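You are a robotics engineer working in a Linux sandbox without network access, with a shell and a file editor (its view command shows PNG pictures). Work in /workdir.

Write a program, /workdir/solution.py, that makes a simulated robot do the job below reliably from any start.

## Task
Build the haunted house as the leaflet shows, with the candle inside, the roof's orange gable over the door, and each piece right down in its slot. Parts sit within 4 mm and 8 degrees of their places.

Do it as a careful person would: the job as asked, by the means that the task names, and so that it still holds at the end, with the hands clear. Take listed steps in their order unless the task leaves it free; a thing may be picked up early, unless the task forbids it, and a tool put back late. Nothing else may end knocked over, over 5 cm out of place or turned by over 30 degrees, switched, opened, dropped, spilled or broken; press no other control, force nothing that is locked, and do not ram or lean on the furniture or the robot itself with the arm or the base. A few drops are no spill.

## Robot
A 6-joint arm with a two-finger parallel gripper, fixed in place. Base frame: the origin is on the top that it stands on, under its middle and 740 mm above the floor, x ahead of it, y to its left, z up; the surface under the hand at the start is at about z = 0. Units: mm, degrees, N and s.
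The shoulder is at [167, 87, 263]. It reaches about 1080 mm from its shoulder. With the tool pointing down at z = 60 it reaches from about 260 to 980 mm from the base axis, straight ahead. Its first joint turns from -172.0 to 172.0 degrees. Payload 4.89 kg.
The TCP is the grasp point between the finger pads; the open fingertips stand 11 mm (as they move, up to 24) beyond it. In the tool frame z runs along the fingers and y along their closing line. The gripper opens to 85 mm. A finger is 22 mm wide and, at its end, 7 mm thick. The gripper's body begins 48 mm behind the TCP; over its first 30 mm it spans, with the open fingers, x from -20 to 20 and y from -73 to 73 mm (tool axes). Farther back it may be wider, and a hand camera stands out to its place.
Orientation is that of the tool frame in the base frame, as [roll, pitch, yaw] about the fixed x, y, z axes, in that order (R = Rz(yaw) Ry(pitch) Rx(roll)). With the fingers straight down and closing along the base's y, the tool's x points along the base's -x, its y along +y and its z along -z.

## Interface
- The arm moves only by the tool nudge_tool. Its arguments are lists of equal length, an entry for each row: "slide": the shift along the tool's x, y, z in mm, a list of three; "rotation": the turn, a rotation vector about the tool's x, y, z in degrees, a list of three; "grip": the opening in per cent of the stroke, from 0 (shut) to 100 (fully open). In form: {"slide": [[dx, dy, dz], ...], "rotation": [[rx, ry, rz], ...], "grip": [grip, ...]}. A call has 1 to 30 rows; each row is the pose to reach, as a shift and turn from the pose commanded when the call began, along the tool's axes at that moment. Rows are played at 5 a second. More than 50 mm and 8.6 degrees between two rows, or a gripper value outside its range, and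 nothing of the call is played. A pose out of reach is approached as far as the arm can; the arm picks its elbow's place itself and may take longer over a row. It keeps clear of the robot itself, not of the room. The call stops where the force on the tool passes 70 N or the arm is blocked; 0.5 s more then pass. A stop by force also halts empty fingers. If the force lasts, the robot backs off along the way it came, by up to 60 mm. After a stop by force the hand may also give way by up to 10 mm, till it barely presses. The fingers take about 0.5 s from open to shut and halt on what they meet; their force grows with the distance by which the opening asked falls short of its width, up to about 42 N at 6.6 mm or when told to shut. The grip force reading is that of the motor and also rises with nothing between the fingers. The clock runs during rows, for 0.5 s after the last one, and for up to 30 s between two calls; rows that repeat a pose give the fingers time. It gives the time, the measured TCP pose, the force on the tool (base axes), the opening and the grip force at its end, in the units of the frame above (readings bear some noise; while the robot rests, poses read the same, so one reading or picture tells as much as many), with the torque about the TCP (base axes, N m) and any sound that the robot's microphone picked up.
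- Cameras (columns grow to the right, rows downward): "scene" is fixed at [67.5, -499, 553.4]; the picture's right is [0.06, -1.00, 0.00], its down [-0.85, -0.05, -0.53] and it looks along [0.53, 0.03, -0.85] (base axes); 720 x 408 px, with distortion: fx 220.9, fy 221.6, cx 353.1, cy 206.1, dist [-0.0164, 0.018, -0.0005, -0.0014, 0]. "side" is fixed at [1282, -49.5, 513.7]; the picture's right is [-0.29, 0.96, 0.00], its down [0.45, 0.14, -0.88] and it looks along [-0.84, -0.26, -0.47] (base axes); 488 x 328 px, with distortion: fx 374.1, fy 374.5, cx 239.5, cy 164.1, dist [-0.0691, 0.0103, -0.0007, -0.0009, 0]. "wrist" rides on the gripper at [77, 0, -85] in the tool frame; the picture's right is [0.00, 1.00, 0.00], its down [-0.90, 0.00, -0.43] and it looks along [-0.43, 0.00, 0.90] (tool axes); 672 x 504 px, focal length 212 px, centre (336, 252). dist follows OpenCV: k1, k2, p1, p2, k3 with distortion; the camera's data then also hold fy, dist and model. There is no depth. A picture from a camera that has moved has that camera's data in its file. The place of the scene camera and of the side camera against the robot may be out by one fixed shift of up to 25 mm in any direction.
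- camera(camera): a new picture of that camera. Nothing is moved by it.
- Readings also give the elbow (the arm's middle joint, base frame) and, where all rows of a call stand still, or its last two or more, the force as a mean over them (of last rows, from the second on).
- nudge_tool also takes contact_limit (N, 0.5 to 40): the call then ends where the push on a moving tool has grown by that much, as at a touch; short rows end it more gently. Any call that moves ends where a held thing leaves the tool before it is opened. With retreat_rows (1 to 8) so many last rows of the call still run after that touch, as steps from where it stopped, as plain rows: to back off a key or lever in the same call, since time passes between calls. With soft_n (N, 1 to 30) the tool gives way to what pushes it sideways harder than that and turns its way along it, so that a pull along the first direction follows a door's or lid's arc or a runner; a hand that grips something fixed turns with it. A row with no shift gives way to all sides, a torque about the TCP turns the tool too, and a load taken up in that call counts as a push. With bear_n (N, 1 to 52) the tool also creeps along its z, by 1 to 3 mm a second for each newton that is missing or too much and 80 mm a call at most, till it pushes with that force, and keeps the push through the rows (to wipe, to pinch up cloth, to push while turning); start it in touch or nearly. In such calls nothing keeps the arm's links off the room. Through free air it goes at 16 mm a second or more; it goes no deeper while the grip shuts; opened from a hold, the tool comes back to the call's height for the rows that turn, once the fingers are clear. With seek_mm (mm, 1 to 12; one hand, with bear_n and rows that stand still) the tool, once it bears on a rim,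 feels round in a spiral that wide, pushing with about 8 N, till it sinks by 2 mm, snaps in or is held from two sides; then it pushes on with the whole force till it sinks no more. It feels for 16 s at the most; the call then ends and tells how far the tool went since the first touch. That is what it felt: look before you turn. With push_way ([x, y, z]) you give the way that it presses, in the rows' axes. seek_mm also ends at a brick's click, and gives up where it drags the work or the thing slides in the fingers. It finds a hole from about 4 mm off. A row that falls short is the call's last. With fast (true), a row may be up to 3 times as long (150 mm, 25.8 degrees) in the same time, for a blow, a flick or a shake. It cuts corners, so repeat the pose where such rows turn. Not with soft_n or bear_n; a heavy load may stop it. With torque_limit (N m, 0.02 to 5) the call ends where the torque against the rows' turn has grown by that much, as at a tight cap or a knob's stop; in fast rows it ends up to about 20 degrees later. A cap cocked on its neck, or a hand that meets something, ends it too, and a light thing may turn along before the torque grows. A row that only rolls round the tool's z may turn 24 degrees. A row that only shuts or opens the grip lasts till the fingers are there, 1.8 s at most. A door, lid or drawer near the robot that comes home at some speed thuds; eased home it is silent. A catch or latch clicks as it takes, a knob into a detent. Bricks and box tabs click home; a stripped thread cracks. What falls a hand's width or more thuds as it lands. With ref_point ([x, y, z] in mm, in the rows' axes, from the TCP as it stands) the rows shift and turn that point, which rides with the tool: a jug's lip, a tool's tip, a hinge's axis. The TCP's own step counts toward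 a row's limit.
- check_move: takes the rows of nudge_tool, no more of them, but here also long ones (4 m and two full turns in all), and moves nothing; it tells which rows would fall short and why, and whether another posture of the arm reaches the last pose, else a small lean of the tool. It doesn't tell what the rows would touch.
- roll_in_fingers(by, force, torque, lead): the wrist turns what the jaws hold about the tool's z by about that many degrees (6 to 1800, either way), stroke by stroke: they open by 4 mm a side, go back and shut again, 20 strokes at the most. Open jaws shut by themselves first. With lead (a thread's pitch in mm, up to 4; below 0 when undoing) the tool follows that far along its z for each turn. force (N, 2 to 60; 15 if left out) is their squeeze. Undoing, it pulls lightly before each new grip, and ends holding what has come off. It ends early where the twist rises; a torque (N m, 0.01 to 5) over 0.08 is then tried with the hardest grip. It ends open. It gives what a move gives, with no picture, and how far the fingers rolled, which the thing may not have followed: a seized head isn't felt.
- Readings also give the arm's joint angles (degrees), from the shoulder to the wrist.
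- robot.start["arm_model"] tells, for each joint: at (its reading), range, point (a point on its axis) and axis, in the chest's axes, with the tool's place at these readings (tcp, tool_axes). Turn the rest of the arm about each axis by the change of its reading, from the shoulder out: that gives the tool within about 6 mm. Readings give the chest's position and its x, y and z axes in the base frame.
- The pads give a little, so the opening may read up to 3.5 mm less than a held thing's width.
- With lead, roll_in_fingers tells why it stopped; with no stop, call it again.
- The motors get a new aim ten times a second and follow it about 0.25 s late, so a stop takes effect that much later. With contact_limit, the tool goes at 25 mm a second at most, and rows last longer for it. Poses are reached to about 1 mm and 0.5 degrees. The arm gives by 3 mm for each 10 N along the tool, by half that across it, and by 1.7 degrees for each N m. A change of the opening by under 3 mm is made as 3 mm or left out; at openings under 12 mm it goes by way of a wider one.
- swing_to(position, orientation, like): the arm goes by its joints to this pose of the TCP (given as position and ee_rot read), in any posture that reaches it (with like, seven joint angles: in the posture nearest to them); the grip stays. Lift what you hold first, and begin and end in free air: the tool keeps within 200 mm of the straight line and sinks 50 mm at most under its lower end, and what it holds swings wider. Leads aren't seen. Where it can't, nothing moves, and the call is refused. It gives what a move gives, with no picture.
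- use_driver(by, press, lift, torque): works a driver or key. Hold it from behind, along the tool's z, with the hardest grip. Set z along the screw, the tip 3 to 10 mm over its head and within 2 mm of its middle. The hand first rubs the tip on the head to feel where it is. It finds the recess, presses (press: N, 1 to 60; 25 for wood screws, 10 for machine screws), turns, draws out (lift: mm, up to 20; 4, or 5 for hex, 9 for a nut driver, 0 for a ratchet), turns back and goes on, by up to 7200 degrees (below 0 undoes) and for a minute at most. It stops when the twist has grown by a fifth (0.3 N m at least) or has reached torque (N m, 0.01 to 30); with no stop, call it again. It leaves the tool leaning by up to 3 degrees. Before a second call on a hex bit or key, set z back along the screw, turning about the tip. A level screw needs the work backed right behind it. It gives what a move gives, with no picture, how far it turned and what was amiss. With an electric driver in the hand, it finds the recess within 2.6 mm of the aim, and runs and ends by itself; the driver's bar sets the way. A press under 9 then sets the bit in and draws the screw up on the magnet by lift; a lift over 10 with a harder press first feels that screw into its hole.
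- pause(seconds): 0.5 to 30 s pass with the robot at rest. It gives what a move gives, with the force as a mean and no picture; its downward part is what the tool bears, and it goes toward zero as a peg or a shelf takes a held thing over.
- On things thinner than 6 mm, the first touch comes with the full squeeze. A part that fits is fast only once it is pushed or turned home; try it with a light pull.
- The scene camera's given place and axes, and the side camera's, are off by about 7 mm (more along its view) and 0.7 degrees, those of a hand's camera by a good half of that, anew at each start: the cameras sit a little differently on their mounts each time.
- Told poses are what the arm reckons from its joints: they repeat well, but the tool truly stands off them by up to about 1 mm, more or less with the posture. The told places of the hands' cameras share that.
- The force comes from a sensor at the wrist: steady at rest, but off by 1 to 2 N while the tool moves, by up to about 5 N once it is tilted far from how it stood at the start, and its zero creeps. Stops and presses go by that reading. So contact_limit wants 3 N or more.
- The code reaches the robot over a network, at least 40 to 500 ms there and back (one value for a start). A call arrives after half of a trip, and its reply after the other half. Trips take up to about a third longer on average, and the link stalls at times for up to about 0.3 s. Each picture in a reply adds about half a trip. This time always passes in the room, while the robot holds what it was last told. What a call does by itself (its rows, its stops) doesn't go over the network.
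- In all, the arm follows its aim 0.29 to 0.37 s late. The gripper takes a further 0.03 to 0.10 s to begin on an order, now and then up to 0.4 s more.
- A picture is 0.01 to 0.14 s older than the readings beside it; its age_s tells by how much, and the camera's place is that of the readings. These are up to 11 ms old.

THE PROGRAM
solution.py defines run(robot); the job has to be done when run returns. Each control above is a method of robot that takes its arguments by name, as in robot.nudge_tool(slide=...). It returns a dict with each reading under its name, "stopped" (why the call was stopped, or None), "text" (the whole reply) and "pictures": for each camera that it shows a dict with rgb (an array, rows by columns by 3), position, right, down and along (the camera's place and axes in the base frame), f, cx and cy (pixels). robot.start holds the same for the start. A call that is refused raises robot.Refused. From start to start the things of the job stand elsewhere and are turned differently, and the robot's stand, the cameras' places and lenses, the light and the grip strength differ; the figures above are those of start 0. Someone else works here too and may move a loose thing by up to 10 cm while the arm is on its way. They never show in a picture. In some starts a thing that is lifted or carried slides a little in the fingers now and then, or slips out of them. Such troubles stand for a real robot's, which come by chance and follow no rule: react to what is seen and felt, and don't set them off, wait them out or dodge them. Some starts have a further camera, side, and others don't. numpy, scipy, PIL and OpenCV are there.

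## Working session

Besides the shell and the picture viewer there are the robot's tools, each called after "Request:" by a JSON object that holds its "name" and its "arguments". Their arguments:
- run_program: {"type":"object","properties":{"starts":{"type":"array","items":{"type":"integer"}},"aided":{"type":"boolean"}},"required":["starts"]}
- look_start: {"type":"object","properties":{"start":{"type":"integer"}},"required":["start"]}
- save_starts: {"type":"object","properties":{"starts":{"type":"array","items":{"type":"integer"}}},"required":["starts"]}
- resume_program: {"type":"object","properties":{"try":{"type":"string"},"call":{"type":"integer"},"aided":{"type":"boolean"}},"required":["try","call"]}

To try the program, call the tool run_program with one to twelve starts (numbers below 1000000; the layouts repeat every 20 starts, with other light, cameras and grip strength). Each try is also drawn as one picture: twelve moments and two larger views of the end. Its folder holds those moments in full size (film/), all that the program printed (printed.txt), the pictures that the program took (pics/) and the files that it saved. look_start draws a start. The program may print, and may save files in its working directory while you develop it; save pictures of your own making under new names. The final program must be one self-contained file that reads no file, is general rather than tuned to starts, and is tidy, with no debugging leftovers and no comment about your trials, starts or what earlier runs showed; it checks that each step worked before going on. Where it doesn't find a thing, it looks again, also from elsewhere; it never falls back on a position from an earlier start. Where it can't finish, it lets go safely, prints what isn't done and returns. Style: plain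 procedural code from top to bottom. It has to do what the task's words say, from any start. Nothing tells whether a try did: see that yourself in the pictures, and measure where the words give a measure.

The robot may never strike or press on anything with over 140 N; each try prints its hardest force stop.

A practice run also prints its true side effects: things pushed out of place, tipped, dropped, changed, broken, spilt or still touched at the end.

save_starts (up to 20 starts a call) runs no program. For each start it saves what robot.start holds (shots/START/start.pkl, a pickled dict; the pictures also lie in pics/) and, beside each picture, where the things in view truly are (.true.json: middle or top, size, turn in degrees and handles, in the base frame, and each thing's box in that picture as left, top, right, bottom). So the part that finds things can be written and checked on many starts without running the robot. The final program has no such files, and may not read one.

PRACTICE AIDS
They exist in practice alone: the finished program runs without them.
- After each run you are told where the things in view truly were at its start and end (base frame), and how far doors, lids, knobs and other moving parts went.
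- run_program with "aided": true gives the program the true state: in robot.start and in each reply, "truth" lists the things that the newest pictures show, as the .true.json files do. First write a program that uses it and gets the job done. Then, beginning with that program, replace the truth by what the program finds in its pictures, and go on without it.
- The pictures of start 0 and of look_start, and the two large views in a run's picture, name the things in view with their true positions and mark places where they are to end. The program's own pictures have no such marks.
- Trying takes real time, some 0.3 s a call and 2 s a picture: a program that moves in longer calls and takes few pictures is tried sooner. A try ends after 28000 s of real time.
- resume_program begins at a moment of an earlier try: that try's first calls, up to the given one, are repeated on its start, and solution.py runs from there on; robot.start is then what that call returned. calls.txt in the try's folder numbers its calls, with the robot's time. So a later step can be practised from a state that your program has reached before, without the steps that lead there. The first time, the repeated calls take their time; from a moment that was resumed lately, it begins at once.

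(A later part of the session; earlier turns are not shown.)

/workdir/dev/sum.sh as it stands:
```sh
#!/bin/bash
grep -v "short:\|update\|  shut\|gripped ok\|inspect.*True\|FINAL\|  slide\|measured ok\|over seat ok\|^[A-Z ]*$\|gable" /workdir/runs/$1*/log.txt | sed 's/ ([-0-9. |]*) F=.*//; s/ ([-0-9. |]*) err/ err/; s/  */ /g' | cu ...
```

Request:
{"name": "run_program", "arguments": {"starts": [145,149,151,155,142,144,152,157], "aided": true}}

```text
start 145: the program ran to its end; ended at 832 s after 549 calls; force stops 0; side effects: none; picture: runs/030_start145/film.png
truly, at the start (base frame, mm): house plinth middle [490.0, -304.0, 15.0], turned 180.0 degrees; door wall middle [705.0, -439.0, 80.0], turned 180.0 degrees; window wall middle [850.0, -439.0, 80.0], turned -180.0 degrees; side wall middle [705.0, -354.0, 45.0], turned 180.0 degrees; side wall middle [850.0, -354.0, 45.0], turned 180.0 degrees; flameless candle middle [614.0, -155.0, 30.0], turned 155.0 degrees; house roof middle [255.0, -409.0, 52.0], turned 180.0 degrees; chimney middle [931.0, -192.0, 23.0], turned -61.0 degrees; wooden bat middle [285.0, -264.0, 33.0], turned 180.0 degrees; tree trunk middle [115.0, -434.0, 55.0], turned 180.0 degrees; tree crown middle [115.0, -344.0, 68.0], turned -180.0 degrees; picket fence middle [680.0, -274.0, 33.0], turned 180.0 degrees; picket fence middle [775.0, -274.0, 33.0], turned 180.0 degrees; gravestone middle [865.0, -274.0, 33.0], turned 180.0 degrees; wooden ghost middle [190.0, -264.0, 40.0], turned 180.0 degrees
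truly, at the end (base frame, mm): house plinth middle [491.0, -304.0, 15.0], turned 180.0 degrees; door wall middle [531.0, -291.0, 86.0], turned 180.0 degrees; window wall middle [531.0, -368.0, 86.0], turned 180.0 degrees; side wall middle [488.0, -330.0, 63.0], turned 90.0 degrees; side wall middle [574.0, -330.0, 63.0], turned 90.0 degrees; flameless candle middle [531.0, -329.0, 38.0], turned -148.0 degrees; house roof middle [531.0, -330.0, 130.0], turned 180.0 degrees; chimney middle [531.0, -366.0, 189.0], turned 0.0 degrees; wooden bat middle [531.0, -290.0, 191.0], turned 180.0 degrees; tree trunk middle [412.0, -339.0, 61.0], turned 180.0 degrees; tree crown middle [412.0, -340.0, 86.0], turned 90.0 degrees; picket fence middle [483.0, -236.0, 39.0], turned 0.0 degrees; picket fence middle [579.0, -236.0, 39.0], turned 180.0 degrees; gravestone middle [391.0, -238.0, 39.0], turned 180.0 degrees; wooden ghost middle [431.0, -270.0, 46.0], turned -180.0 degrees; house board middle [490.0, -324.0, 9.0], turned 180.0 degrees
The house is built.

start 149: the program ran to its end; ended at 1055 s after 663 calls; force stops 0; side effects: none; picture: runs/030_start149/film.png
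truly, at the start (base frame, mm): house plinth middle [440.0, -304.0, 15.0], turned 180.0 degrees; door wall middle [655.0, -439.0, 80.0], turned 180.0 degrees; window wall middle [800.0, -439.0, 80.0], turned -180.0 degrees; side wall middle [655.0, -354.0, 45.0], turned 180.0 degrees; side wall middle [800.0, -354.0, 45.0], turned 180.0 degrees; flameless candle middle [596.0, -151.0, 29.0], turned 29.0 degrees; house roof middle [205.0, -409.0, 52.0], turned 180.0 degrees; chimney middle [760.0, -181.0, 29.0], turned -19.0 degrees; wooden bat middle [235.0, -264.0, 33.0], turned 180.0 degrees; tree trunk middle [65.0, -434.0, 55.0], turned 180.0 degrees; tree crown middle [65.0, -344.0, 68.0], turned -180.0 degrees; picket fence middle [630.0, -274.0, 33.0], turned 180.0 degrees; picket fence middle [725.0, -274.0, 33.0], turned 180.0 degrees; gravestone middle [815.0, -274.0, 33.0], turned 180.0 degrees; wooden ghost middle [140.0, -264.0, 40.0], turned 180.0 degrees; house board middle [440.0, -324.0, 9.0], turned 180.0 degrees
truly, at the end (base frame, mm): house plinth middle [440.0, -304.0, 15.0], turned 180.0 degrees; door wall middle [481.0, -291.0, 86.0], turned 180.0 degrees; window wall middle [480.0, -367.0, 86.0], turned 180.0 degrees; side wall middle [438.0, -329.0, 63.0], turned 90.0 degrees; side wall middle [524.0, -329.0, 63.0], turned 90.0 degrees; flameless candle middle [481.0, -329.0, 38.0], turned 70.0 degrees; house roof middle [481.0, -329.0, 130.0], turned 180.0 degrees; chimney middle [481.0, -365.0, 189.0], turned 0.0 degrees; wooden bat middle [481.0, -289.0, 191.0], turned 180.0 degrees; tree trunk middle [362.0, -338.0, 61.0], turned 180.0 degrees; tree crown middle [362.0, -338.0, 86.0], turned 90.0 degrees; picket fence middle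 [433.0, -235.0, 39.0], turned 0.0 degrees; picket fence middle [528.0, -236.0, 39.0], turned 180.0 degrees; gravestone middle [341.0, -237.0, 39.0], turned 180.0 degrees; wooden ghost middle [381.0, -269.0, 46.0], turned 180.0 degrees; house board middle [440.0, -324.0, 9.0], turned -180.0 degrees
Setback: the fingers met something near the roof.
The house is built.

start 151: the program ran to its end; ended at 1322 s after 775 calls; force stops 0; side effects: none; picture: runs/030_start151/film.png
truly, at the start (base frame, mm): house plinth middle [440.0, -304.0, 15.0], turned -180.0 degrees; door wall middle [655.0, -439.0, 80.0], turned -180.0 degrees; window wall middle [800.0, -439.0, 80.0], turned -180.0 degrees; side wall middle [655.0, -354.0, 45.0], turned -180.0 degrees; side wall middle [800.0, -354.0, 45.0], turned -180.0 degrees; flameless candle middle [550.0, -178.0, 32.0], turned -44.0 degrees; house roof middle [185.0, -396.0, 52.0], turned -94.0 degrees; chimney middle [881.0, -187.0, 23.0], turned 77.0 degrees; wooden bat middle [235.0, -264.0, 33.0], turned -180.0 degrees; tree trunk middle [65.0, -434.0, 55.0], turned -180.0 degrees; tree crown middle [65.0, -344.0, 68.0], turned -180.0 degrees; picket fence middle [630.0, -274.0, 33.0], turned -180.0 degrees; picket fence middle [725.0, -274.0, 33.0], turned -180.0 degrees; gravestone middle [815.0, -274.0, 33.0], turned -180.0 degrees; wooden ghost middle [140.0, -264.0, 40.0], turned -180.0 degrees; haunted house leaflet middle [440.0, -594.0, 133.0], turned -180.0 degrees
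truly, at the end (base frame, mm): house plinth middle [440.0, -305.0, 15.0], turned 180.0 degrees; door wall middle [481.0, -292.0, 86.0], turned 180.0 degrees; window wall middle [481.0, -368.0, 86.0], turned 180.0 degrees; side wall middle [437.0, -329.0, 63.0], turned 90.0 degrees; side wall middle [523.0, -330.0, 63.0], turned 90.0 degrees; flameless candle middle [481.0, -329.0, 38.0], turned -64.0 degrees; house roof middle [481.0, -330.0, 130.0], turned 180.0 degrees; chimney middle [481.0, -366.0, 189.0], turned 0.0 degrees; wooden bat middle [480.0, -290.0, 191.0], turned 180.0 degrees; tree trunk middle [362.0, -339.0, 61.0], turned 180.0 degrees; tree crown middle [362.0, -339.0, 86.0], turned 90.0 degrees; picket fence middle [433.0, -237.0, 39.0], turned 0.0 degrees; picket fence middle [528.0, -237.0, 39.0], turned 180.0 degrees; gravestone middle [341.0, -238.0, 39.0], turned 0.0 degrees; wooden ghost middle [381.0, -271.0, 46.0], turned 0.0 degrees; house board middle [440.0, -324.0, 9.0], turned 180.0 degrees
Setback: the gravestone slipped out of the fingers.
Setback: the ghost slipped out of the fingers.
The house is built.

start 155: the program ran to its end; ended at 1033 s after 584 calls; force stops 0; side effects: none; picture: runs/030_start155/film.png
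truly, at the start (base frame, mm): house plinth middle [490.0, -254.0, 15.0], turned 180.0 degrees; door wall middle [705.0, -389.0, 80.0], turned 180.0 degrees; window wall middle [850.0, -389.0, 80.0], turned -180.0 degrees; side wall middle [705.0, -304.0, 45.0], turned 180.0 degrees; side wall middle [850.0, -304.0, 45.0], turned 180.0 degrees; flameless candle middle [520.0, -99.0, 29.0], turned 86.0 degrees; house roof middle [261.0, -339.0, 52.0], turned 21.0 degrees; chimney middle [776.0, -68.0, 23.0], turned 68.0 degrees; wooden bat middle [285.0, -214.0, 33.0], turned 180.0 degrees; tree trunk middle [115.0, -384.0, 55.0], turned 180.0 degrees; tree crown middle [115.0, -294.0, 68.0], turned -180.0 degrees; picket fence middle [680.0, -224.0, 33.0], turned 180.0 degrees; picket fence middle [775.0, -224.0, 33.0], turned 180.0 degrees; gravestone middle [865.0, -224.0, 33.0], turned 180.0 degrees; wooden ghost middle [190.0, -214.0, 40.0], turned 180.0 degrees; house board middle [490.0, -274.0, 9.0], turned 180.0 degrees
truly, at the end (base frame, mm): house plinth middle [490.0, -254.0, 15.0], turned 180.0 degrees; door wall middle [530.0, -241.0, 86.0], turned 180.0 degrees; window wall middle [530.0, -317.0, 86.0], turned 180.0 degrees; side wall middle [487.0, -279.0, 63.0], turned 90.0 degrees; side wall middle [573.0, -280.0, 63.0], turned 90.0 degrees; flameless candle middle [531.0, -279.0, 38.0], turned 97.0 degrees; house roof middle [530.0, -280.0, 130.0], turned 180.0 degrees; chimney middle [529.0, -316.0, 189.0], turned 0.0 degrees; wooden bat middle [530.0, -240.0, 191.0], turned 180.0 degrees; tree trunk middle [411.0, -289.0, 61.0], turned 180.0 degrees; tree crown middle [411.0, -289.0, 86.0], turned 90.0 degrees; picket fence middle [482.0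, -186.0, 39.0], turned 0.0 degrees; picket fence middle [578.0, -187.0, 39.0], turned 180.0 degrees; gravestone middle [390.0, -188.0, 39.0], turned -180.0 degrees; wooden ghost middle [430.0, -220.0, 46.0], turned -180.0 degrees; house board middle [490.0, -274.0, 9.0], turned 180.0 degrees
The house is built.

start 142: the program ran to its end; ended at 1322 s after 833 calls; force stops 0; side effects: none; picture: runs/030_start142/film.png
truly, at the start (base frame, mm): house plinth middle [491.0, 61.0, 15.0], turned -135.0 degrees; door wall middle [738.0, 117.0, 80.0], turned -135.0 degrees; window wall middle [841.0, 220.0, 80.0], turned -135.0 degrees; side wall middle [678.0, 177.0, 45.0], turned -135.0 degrees; side wall middle [781.0, 280.0, 45.0], turned -135.0 degrees; flameless candle middle [536.0, 298.0, 32.0], turned -101.0 degrees; house roof middle [399.0, -180.0, 52.0], turned -135.0 degrees; chimney middle [748.0, 467.0, 11.0], turned -36.0 degrees; wooden bat middle [317.0, -56.0, 33.0], turned -135.0 degrees; tree trunk middle [317.0, -296.0, 55.0], turned -135.0 degrees; tree crown middle [254.0, -233.0, 68.0], turned -135.0 degrees; picket fence middle [604.0, 216.0, 33.0], turned -135.0 degrees; picket fence middle [671.0, 284.0, 33.0], turned -135.0 degrees; gravestone middle [735.0, 347.0, 33.0], turned -135.0 degrees; wooden ghost middle [250.0, -123.0, 40.0], turned -135.0 degrees; house board middle [505.0, 47.0, 9.0], turned -135.0 degrees
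truly, at the end (base frame, mm): house plinth middle [492.0, 60.0, 15.0], turned -135.0 degrees; door wall middle [511.0, 98.0, 86.0], turned -135.0 degrees; window wall middle [564.0, 43.0, 86.0], turned -135.0 degrees; side wall middle [507.0, 40.0, 63.0], turned 135.0 degrees; side wall middle [568.0, 101.0, 63.0], turned 135.0 degrees; flameless candle middle [538.0, 70.0, 38.0], turned -114.0 degrees; house roof middle [537.0, 71.0, 130.0], turned -135.0 degrees; chimney middle [562.0, 45.0, 189.0], turned -135.0 degrees; wooden bat middle [509.0, 100.0, 191.0], turned -135.0 degrees; tree trunk middle [461.0, -21.0, 61.0], turned -135.0 degrees; tree crown middle [460.0, -21.0, 86.0], turned 135.0 degrees; picket fence middle [438.0, 102.0, 39.0], turned 45.0 degrees; picket fence middle [506.0, 170.0, 39.0], turned -135.0 degrees; gravestone middle [375.0, 36.0, 39.0], turned -135.0 degrees; wooden ghost middle [426.0, 42.0, 46.0], turned -135.0 degrees; house board middle [505.0, 47.0, 9.0], turned -135.0 degrees
Setback: the bat is no longer where it was.
Setback: the bat is no longer where it was.
The house is built.

start 144: the program ran to its end; ended at 1687 s after 1052 calls; force stops 0; side effects: none; picture: runs/030_start144/film.png
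truly, at the start (base frame, mm): house plinth middle [440.0, -304.0, 15.0], turned 180.0 degrees; door wall middle [655.0, -439.0, 80.0], turned 180.0 degrees; window wall middle [800.0, -439.0, 80.0], turned 180.0 degrees; side wall middle [655.0, -354.0, 45.0], turned 180.0 degrees; side wall middle [800.0, -354.0, 45.0], turned 180.0 degrees; flameless candle middle [636.0, -167.0, 32.0], turned -161.0 degrees; house roof middle [205.0, -409.0, 52.0], turned 180.0 degrees; chimney middle [728.0, -148.0, 12.0], turned 106.0 degrees; wooden bat middle [235.0, -264.0, 33.0], turned 180.0 degrees; tree trunk middle [65.0, -434.0, 55.0], turned 180.0 degrees; tree crown middle [65.0, -344.0, 68.0], turned -180.0 degrees; picket fence middle [630.0, -274.0, 33.0], turned 180.0 degrees; picket fence middle [725.0, -274.0, 33.0], turned 180.0 degrees; gravestone middle [815.0, -274.0, 33.0], turned 180.0 degrees; wooden ghost middle [140.0, -264.0, 40.0], turned 180.0 degrees; haunted house leaflet middle [440.0, -594.0, 133.0], turned 180.0 degrees
truly, at the end (base frame, mm): house plinth middle [442.0, -304.0, 15.0], turned 180.0 degrees; door wall middle [482.0, -291.0, 86.0], turned -180.0 degrees; window wall middle [482.0, -367.0, 86.0], turned -180.0 degrees; side wall middle [439.0, -329.0, 63.0], turned 90.0 degrees; side wall middle [525.0, -329.0, 63.0], turned 90.0 degrees; flameless candle middle [482.0, -328.0, 38.0], turned -147.0 degrees; house roof middle [367.0, 1.0, 58.0], turned 51.0 degrees; chimney middle [829.0, -303.0, 21.0], turned 112.0 degrees; wooden bat middle [748.0, -292.0, 30.0], turned -1.0 degrees; tree trunk middle [363.0, -338.0, 61.0], turned 180.0 degrees; tree crown middle [363.0, -338.0, 86.0], turned 90.0 degrees; picket fence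 middle [434.0, -236.0, 39.0], turned -1.0 degrees; picket fence middle [530.0, -236.0, 39.0], turned 179.0 degrees; gravestone middle [342.0, -237.0, 39.0], turned 179.0 degrees; wooden ghost middle [382.0, -270.0, 46.0], turned 180.0 degrees; house board middle [440.0, -324.0, 9.0], turned -180.0 degrees
Setback: the fingers met something near the left fence.
Setback: the roof is no longer where it was.
The house is built.

start 152: the program ran to its end; ended at 900 s after 621 calls; force stops 0; side effects: none; picture: runs/030_start152/film.png
truly, at the start (base frame, mm): house plinth middle [455.0, 25.0, 15.0], turned -135.0 degrees; door wall middle [703.0, 82.0, 80.0], turned -135.0 degrees; window wall middle [805.0, 184.0, 80.0], turned -135.0 degrees; side wall middle [643.0, 142.0, 45.0], turned -135.0 degrees; side wall middle [745.0, 245.0, 45.0], turned -135.0 degrees; flameless candle middle [439.0, 222.0, 30.0], turned 178.0 degrees; house roof middle [343.0, -224.0, 52.0], turned -45.0 degrees; chimney middle [632.0, 312.0, 29.0], turned 107.0 degrees; wooden bat middle [282.0, -91.0, 33.0], turned -135.0 degrees; tree trunk middle [282.0, -332.0, 55.0], turned -135.0 degrees; tree crown middle [218.0, -268.0, 68.0], turned -135.0 degrees; picket fence middle [569.0, 181.0, 33.0], turned -135.0 degrees; picket fence middle [636.0, 248.0, 33.0], turned -135.0 degrees; gravestone middle [699.0, 312.0, 33.0], turned -135.0 degrees; wooden ghost middle [215.0, -158.0, 40.0], turned -135.0 degrees; house board middle [470.0, 11.0, 9.0], turned -135.0 degrees
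truly, at the end (base frame, mm): house plinth middle [455.0, 26.0, 15.0], turned -135.0 degrees; door wall middle [475.0, 63.0, 86.0], turned -135.0 degrees; window wall middle [528.0, 9.0, 86.0], turned -135.0 degrees; side wall middle [471.0, 6.0, 63.0], turned 135.0 degrees; side wall middle [532.0, 67.0, 63.0], turned 135.0 degrees; flameless candle middle [502.0, 36.0, 38.0], turned 173.0 degrees; house roof middle [502.0, 36.0, 130.0], turned -135.0 degrees; chimney middle [527.0, 11.0, 189.0], turned 45.0 degrees; wooden bat middle [474.0, 65.0, 191.0], turned -135.0 degrees; tree trunk middle [424.0, -55.0, 61.0], turned -135.0 degrees; tree crown middle [424.0, -54.0, 86.0], turned 135.0 degrees; picket fence middle [402.0, 68.0, 39.0], turned 45.0 degrees; picket fence middle [470.0, 136.0, 39.0], turned -135.0 degrees; gravestone middle [338.0, 2.0, 39.0], turned -135.0 degrees; wooden ghost middle [389.0, 8.0, 46.0], turned -135.0 degrees; house board middle [469.0, 11.0, 9.0], turned -135.0 degrees
The house is built.

start 157: the program ran to its end; ended at 884 s after 597 calls; force stops 0; side effects: none; picture: runs/030_start157/film.png
truly, at the start (base frame, mm): house plinth middle [490.0, -254.0, 15.0], turned -180.0 degrees; door wall middle [705.0, -389.0, 80.0], turned 180.0 degrees; window wall middle [850.0, -389.0, 80.0], turned -180.0 degrees; side wall middle [705.0, -304.0, 45.0], turned 180.0 degrees; side wall middle [850.0, -304.0, 45.0], turned 180.0 degrees; flameless candle middle [720.0, -155.0, 32.0], turned 100.0 degrees; house roof middle [255.0, -359.0, 52.0], turned 180.0 degrees; chimney middle [835.0, -72.0, 23.0], turned 107.0 degrees; wooden bat middle [285.0, -214.0, 33.0], turned 180.0 degrees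; tree trunk middle [115.0, -384.0, 55.0], turned 180.0 degrees; tree crown middle [115.0, -294.0, 68.0], turned -180.0 degrees; picket fence middle [680.0, -224.0, 33.0], turned 180.0 degrees; picket fence middle [775.0, -224.0, 33.0], turned 180.0 degrees; gravestone middle [865.0, -224.0, 33.0], turned 180.0 degrees; wooden ghost middle [190.0, -214.0, 40.0], turned 180.0 degrees; haunted house leaflet middle [490.0, -544.0, 133.0], turned -180.0 degrees
truly, at the end (base frame, mm): house plinth middle [490.0, -254.0, 15.0], turned 180.0 degrees; door wall middle [530.0, -241.0, 86.0], turned -180.0 degrees; window wall middle [530.0, -316.0, 86.0], turned -180.0 degrees; side wall middle [487.0, -278.0, 63.0], turned 90.0 degrees; side wall middle [574.0, -278.0, 63.0], turned 90.0 degrees; flameless candle middle [530.0, -278.0, 38.0], turned 62.0 degrees; house roof middle [530.0, -278.0, 130.0], turned -180.0 degrees; chimney middle [530.0, -314.0, 189.0], turned 0.0 degrees; wooden bat middle [530.0, -238.0, 191.0], turned 180.0 degrees; tree trunk middle [411.0, -288.0, 61.0], turned 180.0 degrees; tree crown middle [411.0, -288.0, 86.0], turned 90.0 degrees; picket fence middle [482.0, -185.0, 39.0], turned 0.0 degrees; picket fence middle [578.0, -186.0, 39.0], turned 180.0 degrees; gravestone middle [390.0, -188.0, 39.0], turned 180.0 degrees; wooden ghost middle [430.0, -219.0, 46.0], turned -180.0 degrees; house board middle [490.0, -274.0, 9.0], turned 180.0 degrees
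The house is built.
```

```bash
awk 'NR%6==0' /tmp/mem.log | tr '\n' ';'
```

```text
10:15:07 2104 6.72;10:18:07 1630 2.15;10:21:07 1661 0.47;10:24:08 1637 1.09;10:27:08 1726 0.65;10:30:08 1794 0.57;10:33:08 1797 1.06;10:36:08 1187 0.64;10:39:08 973 0.35;10:42:08 818 0.34;10:45:08 592 0.17;10:48:08 567 0.18;
```

```bash
cd /workdir; wc -l src/*.py; dev/sum.sh 030_start144 200 | head -220
```

```text
  213 src/a_geo.py
  199 src/b_kit.py
  313 src/c_vision.py
  195 src/d_motion.py
  247 src/e_find.py
  372 src/f_build.py
   54 src/z_dev.py
 1593 total
plinth search [0.71, 0.71, 0.29]
calib 6 [ 4.1 -0.1 -4.7] [-0.08 0.15 0.08] 0.9 err [ 0.7 -0.3 0. ] yaw -0.1 tilt 0/0
tint [0.95868236 1.0172691 1.0222119 ]
board 0.65 (-0.2 0.2 0.0 | 0.0 0.0 0.0)
survey candle [0.69, 0.7, 0.69, 0.32] err [ 0.6 -0.2 -0.8] yaw -124.3 tilt 1/0
survey roof [0.75, 0.71, 0.32, 0.3] err [ 0.6 0.1 -0.2] yaw 0.0 tilt 0/0
survey chimney [0.73, 0.56, 0.55, 0.48] err [ 1.1 -0.7 -0.7] yaw 164.3 tilt 86/87
 confirm candle fit 0.75 paint 0.85 loose err [ 0.5 -0.5 -1.2] yaw -123.7 tilt 2/0
 plan candle tested 4 2 [(12, 3, 3, 'seat', 'w36', 'lean 2 0', 'room 8.0 5.5')]
 hover candle 0.85 (0.2 -0.2 0.0 | 0.0 0.0 0.0)
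-1.1  confirm candle fit 0.82 paint 0.89 plinth err [ 1.1 0.4 -1.3] yaw -120.5 tilt 3/0
 confirm door wall fit 0.70 paint 0.75 board err [ 0.4 -0.5 0.1] yaw 1.2 tilt 0/0
 plan door wall tested 4 2 [(20, 0, 0, 'seat', 'w5', 'lean 0 0', 'room 8.0 8.0')]
-0.1  confirm door wall fit 0.69 paint 0.73 plinth err [ 0.7 -0.5 -0.2] yaw 0.9 tilt 0/0
 confirm window wall fit 0.72 paint 0.66 board err [ 0.6 0.2 -0.5] yaw 0.0 tilt 0/0
 plan window wall tested 4 2 [(22, 0, 0, 'seat', 'w5', 'lean 0 0', 'room 8.0 8.0')]
-0.2  confirm window wall fit 0.68 paint 0.79 plinth err [ 0.3 -0.4 -0.8] yaw 1.1 tilt 0/0
 confirm right wall fit 0.81 paint 0.69 board err [ 0.4 -0.3 0.2] yaw 0.4 tilt 0/0
 plan right wall tested 4 2 [(48, 0, 0, 'seat', 'w5', 'lean 0 0', 'room 8.0 8.0')]
 over seat SLID d=[ 1.1 -0.1 2.5] tilt 0/0 w=4.8
 measured SLID d=[ 1.1 -0.1 2.5] tilt 0/0 w=4.8
2.4 1.7  confirm right wall fit 0.78 paint 0.40 plinth err [ 0.3 -0.3 0. ] yaw -0.0 tilt 0/0
 confirm left wall fit 0.80 paint 0.68 board err [ 0.7 -0.1 0.2] yaw 0.3 tilt 0/0
 plan left wall tested 4 2 [(54, 0, 0, 'seat', 'w5', 'lean 0 0', 'room 8.0 8.0')]
-0.0  confirm left wall fit 0.75 paint 0.28 plinth err [-0.1 -0.9 0.1] yaw 0.3 tilt 0/0
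 confirm roof fit 0.72 paint 0.79 loose err [ 0.1 -0.1 -0.2] yaw -0.1 tilt 0/0
 plan roof tested 4 2 [(41, 7, 0, 'seat', 'w18', 'lean 0 0', 'room 8.0 8.0')]
 hover roof 0.76 (-0.2 -0.3 -0.0 | 0.0 -0.0 -0.0)
0.6  confirm roof fit 0.69 paint 0.84 plinth err [ 1.1 -0.2 0.1] yaw -0.1 tilt 0/0
 confirm bat fit 0.65 paint 0.54 board err [ 0.4 -0.3 1.1] yaw -0.0 tilt 0/0
 plan bat tested 4 2 [(20, 0, 0, 'seat', 'w5', 'lean 0 0', 'room 8.0 8.0')]
0.2  confirm bat fit 0.46 paint 0.64 roof err [-0.3 -0.5 0.8] yaw -0.1 tilt 1/0
 confirm chimney fit 0.67 paint 0.34 loose err [ 1. -0.7 -1. ] yaw 178.3 tilt 86/87
 plan chimney tested 8 2 [(38, 30, 1, 'seat', 'w24', 'lean 26 60', 'room 4.7 8.0')]
 hover chimney 0.75 (0.0 0.2 -0.7 | -0.0 -0.0 -0.0)
9.7 9.2 -1.1  felt ok d=[-0.3 0.3 -1. ] tilt 0/1 w=24.9
9.5 9.0 9.1 8.7 8.3 7.8 -2.3  confirm chimney fit 0.73 paint 0.80 roof err [0.6 0.7 0.2] yaw -179.9 tilt 1/0
 confirm trunk fit 0.67 paint 0.82 board err [ 0.3 -0.9 -0. ] yaw -0.0 tilt 0/0
 plan trunk tested 7 2 [(20, 2, 0, 'seat', 'w5', 'lean 10 10', 'room 7.6 7.6')]
 over seat SLID d=[-1.6 -0.4 9.7] tilt 0/0 w=4.8
 measured SLID d=[-1.6 -0.4 9.7] tilt 0/0 w=4.8
9.1 8.7 8.0  felt ok d=[-0.2 0.5 -0.3] tilt 0/0 w=4.8
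-0.1  confirm trunk fit 0.55 paint 0.72 plinth err [ 0.6 0.6 -0.1] yaw 0.1 tilt 1/0
 confirm crown fit 0.70 paint 0.89 board err [ 0.2 -1.1 -0.2] yaw -0.1 tilt 0/0
 plan crown tested 6 2 [(24, 2, 0, 'seat', 'w5', 'lean 10 10', 'room 8.0 8.0')]
-0.2  confirm crown fit 0.66 paint 0.84 plinth err [ 0.5 -0. -0.4] yaw 0.3 tilt 0/0
 confirm gravestone fit 0.83 paint 0.77 board err [ 0.5 -0.4 0.3] yaw -3.2 tilt 1/0
 plan gravestone tested 4 2 [(20, 0, 0, 'seat', 'w5', 'lean 0 0', 'room 8.0 6.2')]
-0.2  confirm gravestone fit 0.83 paint 0.67 plinth err [ 0.3 -0.4 0.3] yaw -3.4 tilt 0/0
 confirm ghost fit 0.75 paint 0.75 board err [ 0.2 -0.2 0.5] yaw -0.6 tilt 0/0
 plan ghost tested 299 6 [(22, 219, 4, 'holder', 'w41', 'lean 15 15', 'room 8.0 7.4'), (4, 0, 0, 'seat', 'w5', 'lean 0 0', 'room 4.0 3.5')]
-0.2  confirm ghost fit 0.83 paint 0.76 board err [ 0.4 -0.6 0.2] yaw -1.0 tilt 0/0
 plan ghost tested 58 2 [(22, 0, 0, 'seat', 'w5', 'lean 0 0', 'room 4.1 3.5')]
-0.2  confirm ghost fit 0.81 paint 0.67 plinth err [ 0.6 -0.1 0.7] yaw 0.5 tilt 0/0
 confirm right fence fit 0.72 paint 0.36 board err [0.8 0.1 0.4] yaw -0.1 tilt 1/0
 plan right fence tested 45 2 [(20, 214, 1, 'seat', 'w60', 'lean 15 15', 'room 8.0 8.0')]
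11.5 10.6 -2.1  felt ok d=[0.1 0.2 0.2] tilt 0/1 w=59.9
11.0 10.9 10.1 9.4 8.2 -5.0  confirm right fence fit 0.75 paint 0.53 loose err [ 0.8 -0.8 -0.4] yaw 0.1 tilt 89/90
 plan right fence tested 494 4 [(20, 444, 16, 'table', 'w29', 'lean 1 0', 'room 3.3 4.0'), (16, 664, 1, 'seat', 'w59', 'lean 57 33', 'room 4.0 6.8')]
 hover right fence 0.83 (0.1 0.0 -0.3 | 0.0 -0.0 -0.0)
 SOUND ['heard: thud, thud']
 over seat SLID d=[0.6 0.4 2.8] tilt 90/99 w=30.0
 measured SLID d=[ 1.2 0.4 -1.2] tilt 96/99 w=30.0
-0.5  confirm right fence fit 0.76 paint 0.53 loose err [ 0.9 -0.1 -0.8] yaw -0.3 tilt 90/90
 plan right fence tested 51 2 [(20, 664, 1, 'seat', 'w59', 'lean 57 33', 'room 3.6 6.8')]
 hover right fence 0.78 (-0.0 0.0 -1.4 | -0.0 0.0 -0.0)
 over seat SLID d=[ 3.7 -0.5 4.6] tilt 0/1 w=59.9
12.9 10.6 -1.8  felt SLID d=[ 0. -0.3 -1.1] tilt 0/3 w=60.5
 over seat SLID d=[ 0.6 -0.1 -1.3] tilt 0/3 w=60.5
 measured SLID d=[ 0.6 -0.1 -1.3] tilt 0/3 w=60.5
10.1 9.2 6.8 5.5 5.7 2.6  confirm right fence fit 0.77 paint 0.39 loose err [0.6 0.3 0.3] yaw -179.8 tilt 54/54
 plan right fence tested 493 10 [(20, 621, 9, 'table', 'w59', 'lean 6 30', 'room 6.0 4.0'), (9, 677, 0, 'seat', 'w59', 'lean 57 33', 'room 4.0 6.8')]
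 hover right fence 0.88 (-0.1 0.0 0.0 | -0.0 0.0 0.0)
0.3  confirm right fence fit 0.80 paint 0.54 loose err [ 1.1 0.2 -0.6] yaw 179.7 tilt 90/90
 plan right fence tested 46 2 [(20, 697, 0, 'seat', 'w59', 'lean 45 45', 'room 3.5 8.0')]
 hover right fence 0.79 (0.0 -0.0 -1.2 | -0.0 -0.0 -0.0)
11.3 0.2  confirm right fence fit 0.75 paint 0.45 plinth err [ 1.1 -0.3 -0.2] yaw -179.7 tilt 0/0
 confirm left fence fit 0.69 paint 0.36 board err [ 0.8 -0.1 -0.3] yaw 0.0 tilt 0/0
 plan left fence tested 25 2 [(22, 215, 0, 'seat', 'w60', 'lean 15 15', 'room 8.0 8.0')]
 met F=[0.5, 0.6, 2.0] w=73.1 g=0 STOP off (-1.1 0.4 -55.6 | 0.2 -0.2 -0.0)
SETBACK the fingers met something near the left fence
 inspect roof 0.07 share 1.18 False err [-161. -13.3 77.1] yaw 175.7 tilt 0/134
 inspect bat 0.12 share 1.26 False err [-265.8 2.7 161.4] yaw -179.3 tilt 0/180
 inspect chimney 0.13 share 1.14 False err [-347.1 -62.3 167.6] yaw -112.3 tilt 0/96
 confirm roof fit 0.69 paint 0.71 loose err [ 0.2 -0.5 2.1] yaw -179.4 tilt 133/134
 confirm roof fit 0.68 paint 0.67 loose err [ 0.2 -1.1 -0.8] yaw 179.7 tilt 134/134
 plan roof tested 391 6 [(41, 111, 13, 'table', 'w5', 'lean 52 30', 'room 8.0 8.0'), (13, 3, 0, 'seat', 'w18', 'lean 70 20', 'room 6.7 2.3')]
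 hover roof 0.68 (-0.1 1.4 -0.2 | 0.0 0.0 0.0)
0.7  confirm roof fit 0.74 paint 0.56 loose err [ 1.2 -0.4 -0.3] yaw -179.7 tilt 90/90
 plan roof tested 58 6 [(41, 283, 2, 'table', 'w5', 'lean 0 0', 'room 6.9 6.9'), (2, 13, 0, 'seat', 'w18', 'lean 60 30', 'room 6.2 6.2')]
 hover roof 0.61 (-0.1 -0.0 0.1 | 0.0 0.0 -0.0)
-0.2  confirm roof fit 0.70 paint 0.53 loose err [0.5 0.2 0.3] yaw 0.3 tilt 90/90
 plan roof tested 60 4 [(41, 187, 2, 'table', 'w5', 'lean 0 0', 'room 8.0 8.0'), (2, 13, 0, 'seat', 'w18', 'lean 60 30', 'room 6.2 6.2')]
 hover roof 0.64 (-0.6 -0.0 0.4 | -0.0 -0.0 0.0)
0.4  confirm roof fit 0.75 paint 0.60 loose err [ 0.4 -0.2 -0.6] yaw 0.1 tilt 90/90
 plan roof tested 63 4 [(41, 139, 2, 'table', 'w5', 'lean 0 0', 'room 6.9 6.9'), (2, 13, 0, 'seat', 'w18', 'lean 60 30', 'room 6.2 6.2')]
 hover roof 0.6 (0.0 0.0 0.4 | -0.0 0.0 0.0)
-0.5  confirm roof fit 0.72 paint 0.62 loose err [ 1. 0.5 -0.9] yaw 0.1 tilt 90/90
 plan roof tested 64 4 [(41, 331, 32, 'table', 'w5', 'lean 0 0', 'room 8.0 8.0'), (32, 0, 0, 'seat', 'w18', 'lean 60 30', 'room 6.1 6.2')]
 hover roof 0.66 (0.1 0.0 0.2 | 0.0 0.0 -0.0)
-0.8  confirm roof fit 0.73 paint 0.51 loose err [ 1.2 -0.3 -0. ] yaw 0.3 tilt 90/90
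 plan roof tested 54 4 [(41, 186, 27, 'table', 'w5', 'lean 0 0', 'room 8.0 8.0'), (27, 0, 0, 'seat', 'w18', 'lean 60 30', 'room 6.2 6.2')]
 hover roof 0.71 (0.2 -0.0 -0.5 | -0.0 -0.0 0.0)
0.2  confirm roof fit 0.69 paint 0.61 loose err [ 0.2 -0.4 -0. ] yaw -0.5 tilt 90/90
 plan roof tested 66 6 [(41, 138, 22, 'table', 'w5', 'lean 0 0', 'room 6.9 6.9'), (22, 13, 0, 'seat', 'w18', 'lean 60 30', 'room 6.2 6.2')]
 hover roof 0.18 (-3.1 0.0 -0.3 | 0.0 0.0 0.0)
SETBACK the roof is no longer where it was
SKIP roof
 confirm left fence fit 0.70 paint 0.29 board err [ 1.1 -0.4 -0.6] yaw -0.2 tilt 0/0
 plan left fence tested 6 2 [(22, 169, 0, 'seat', 'w60', 'lean 0 0', 'room 8.0 6.3')]
9.8 -0.5  confirm left fence fit 0.69 paint 0.35 plinth err [ 0.9 -0.2 -1. ] yaw -0.1 tilt 1/0
```

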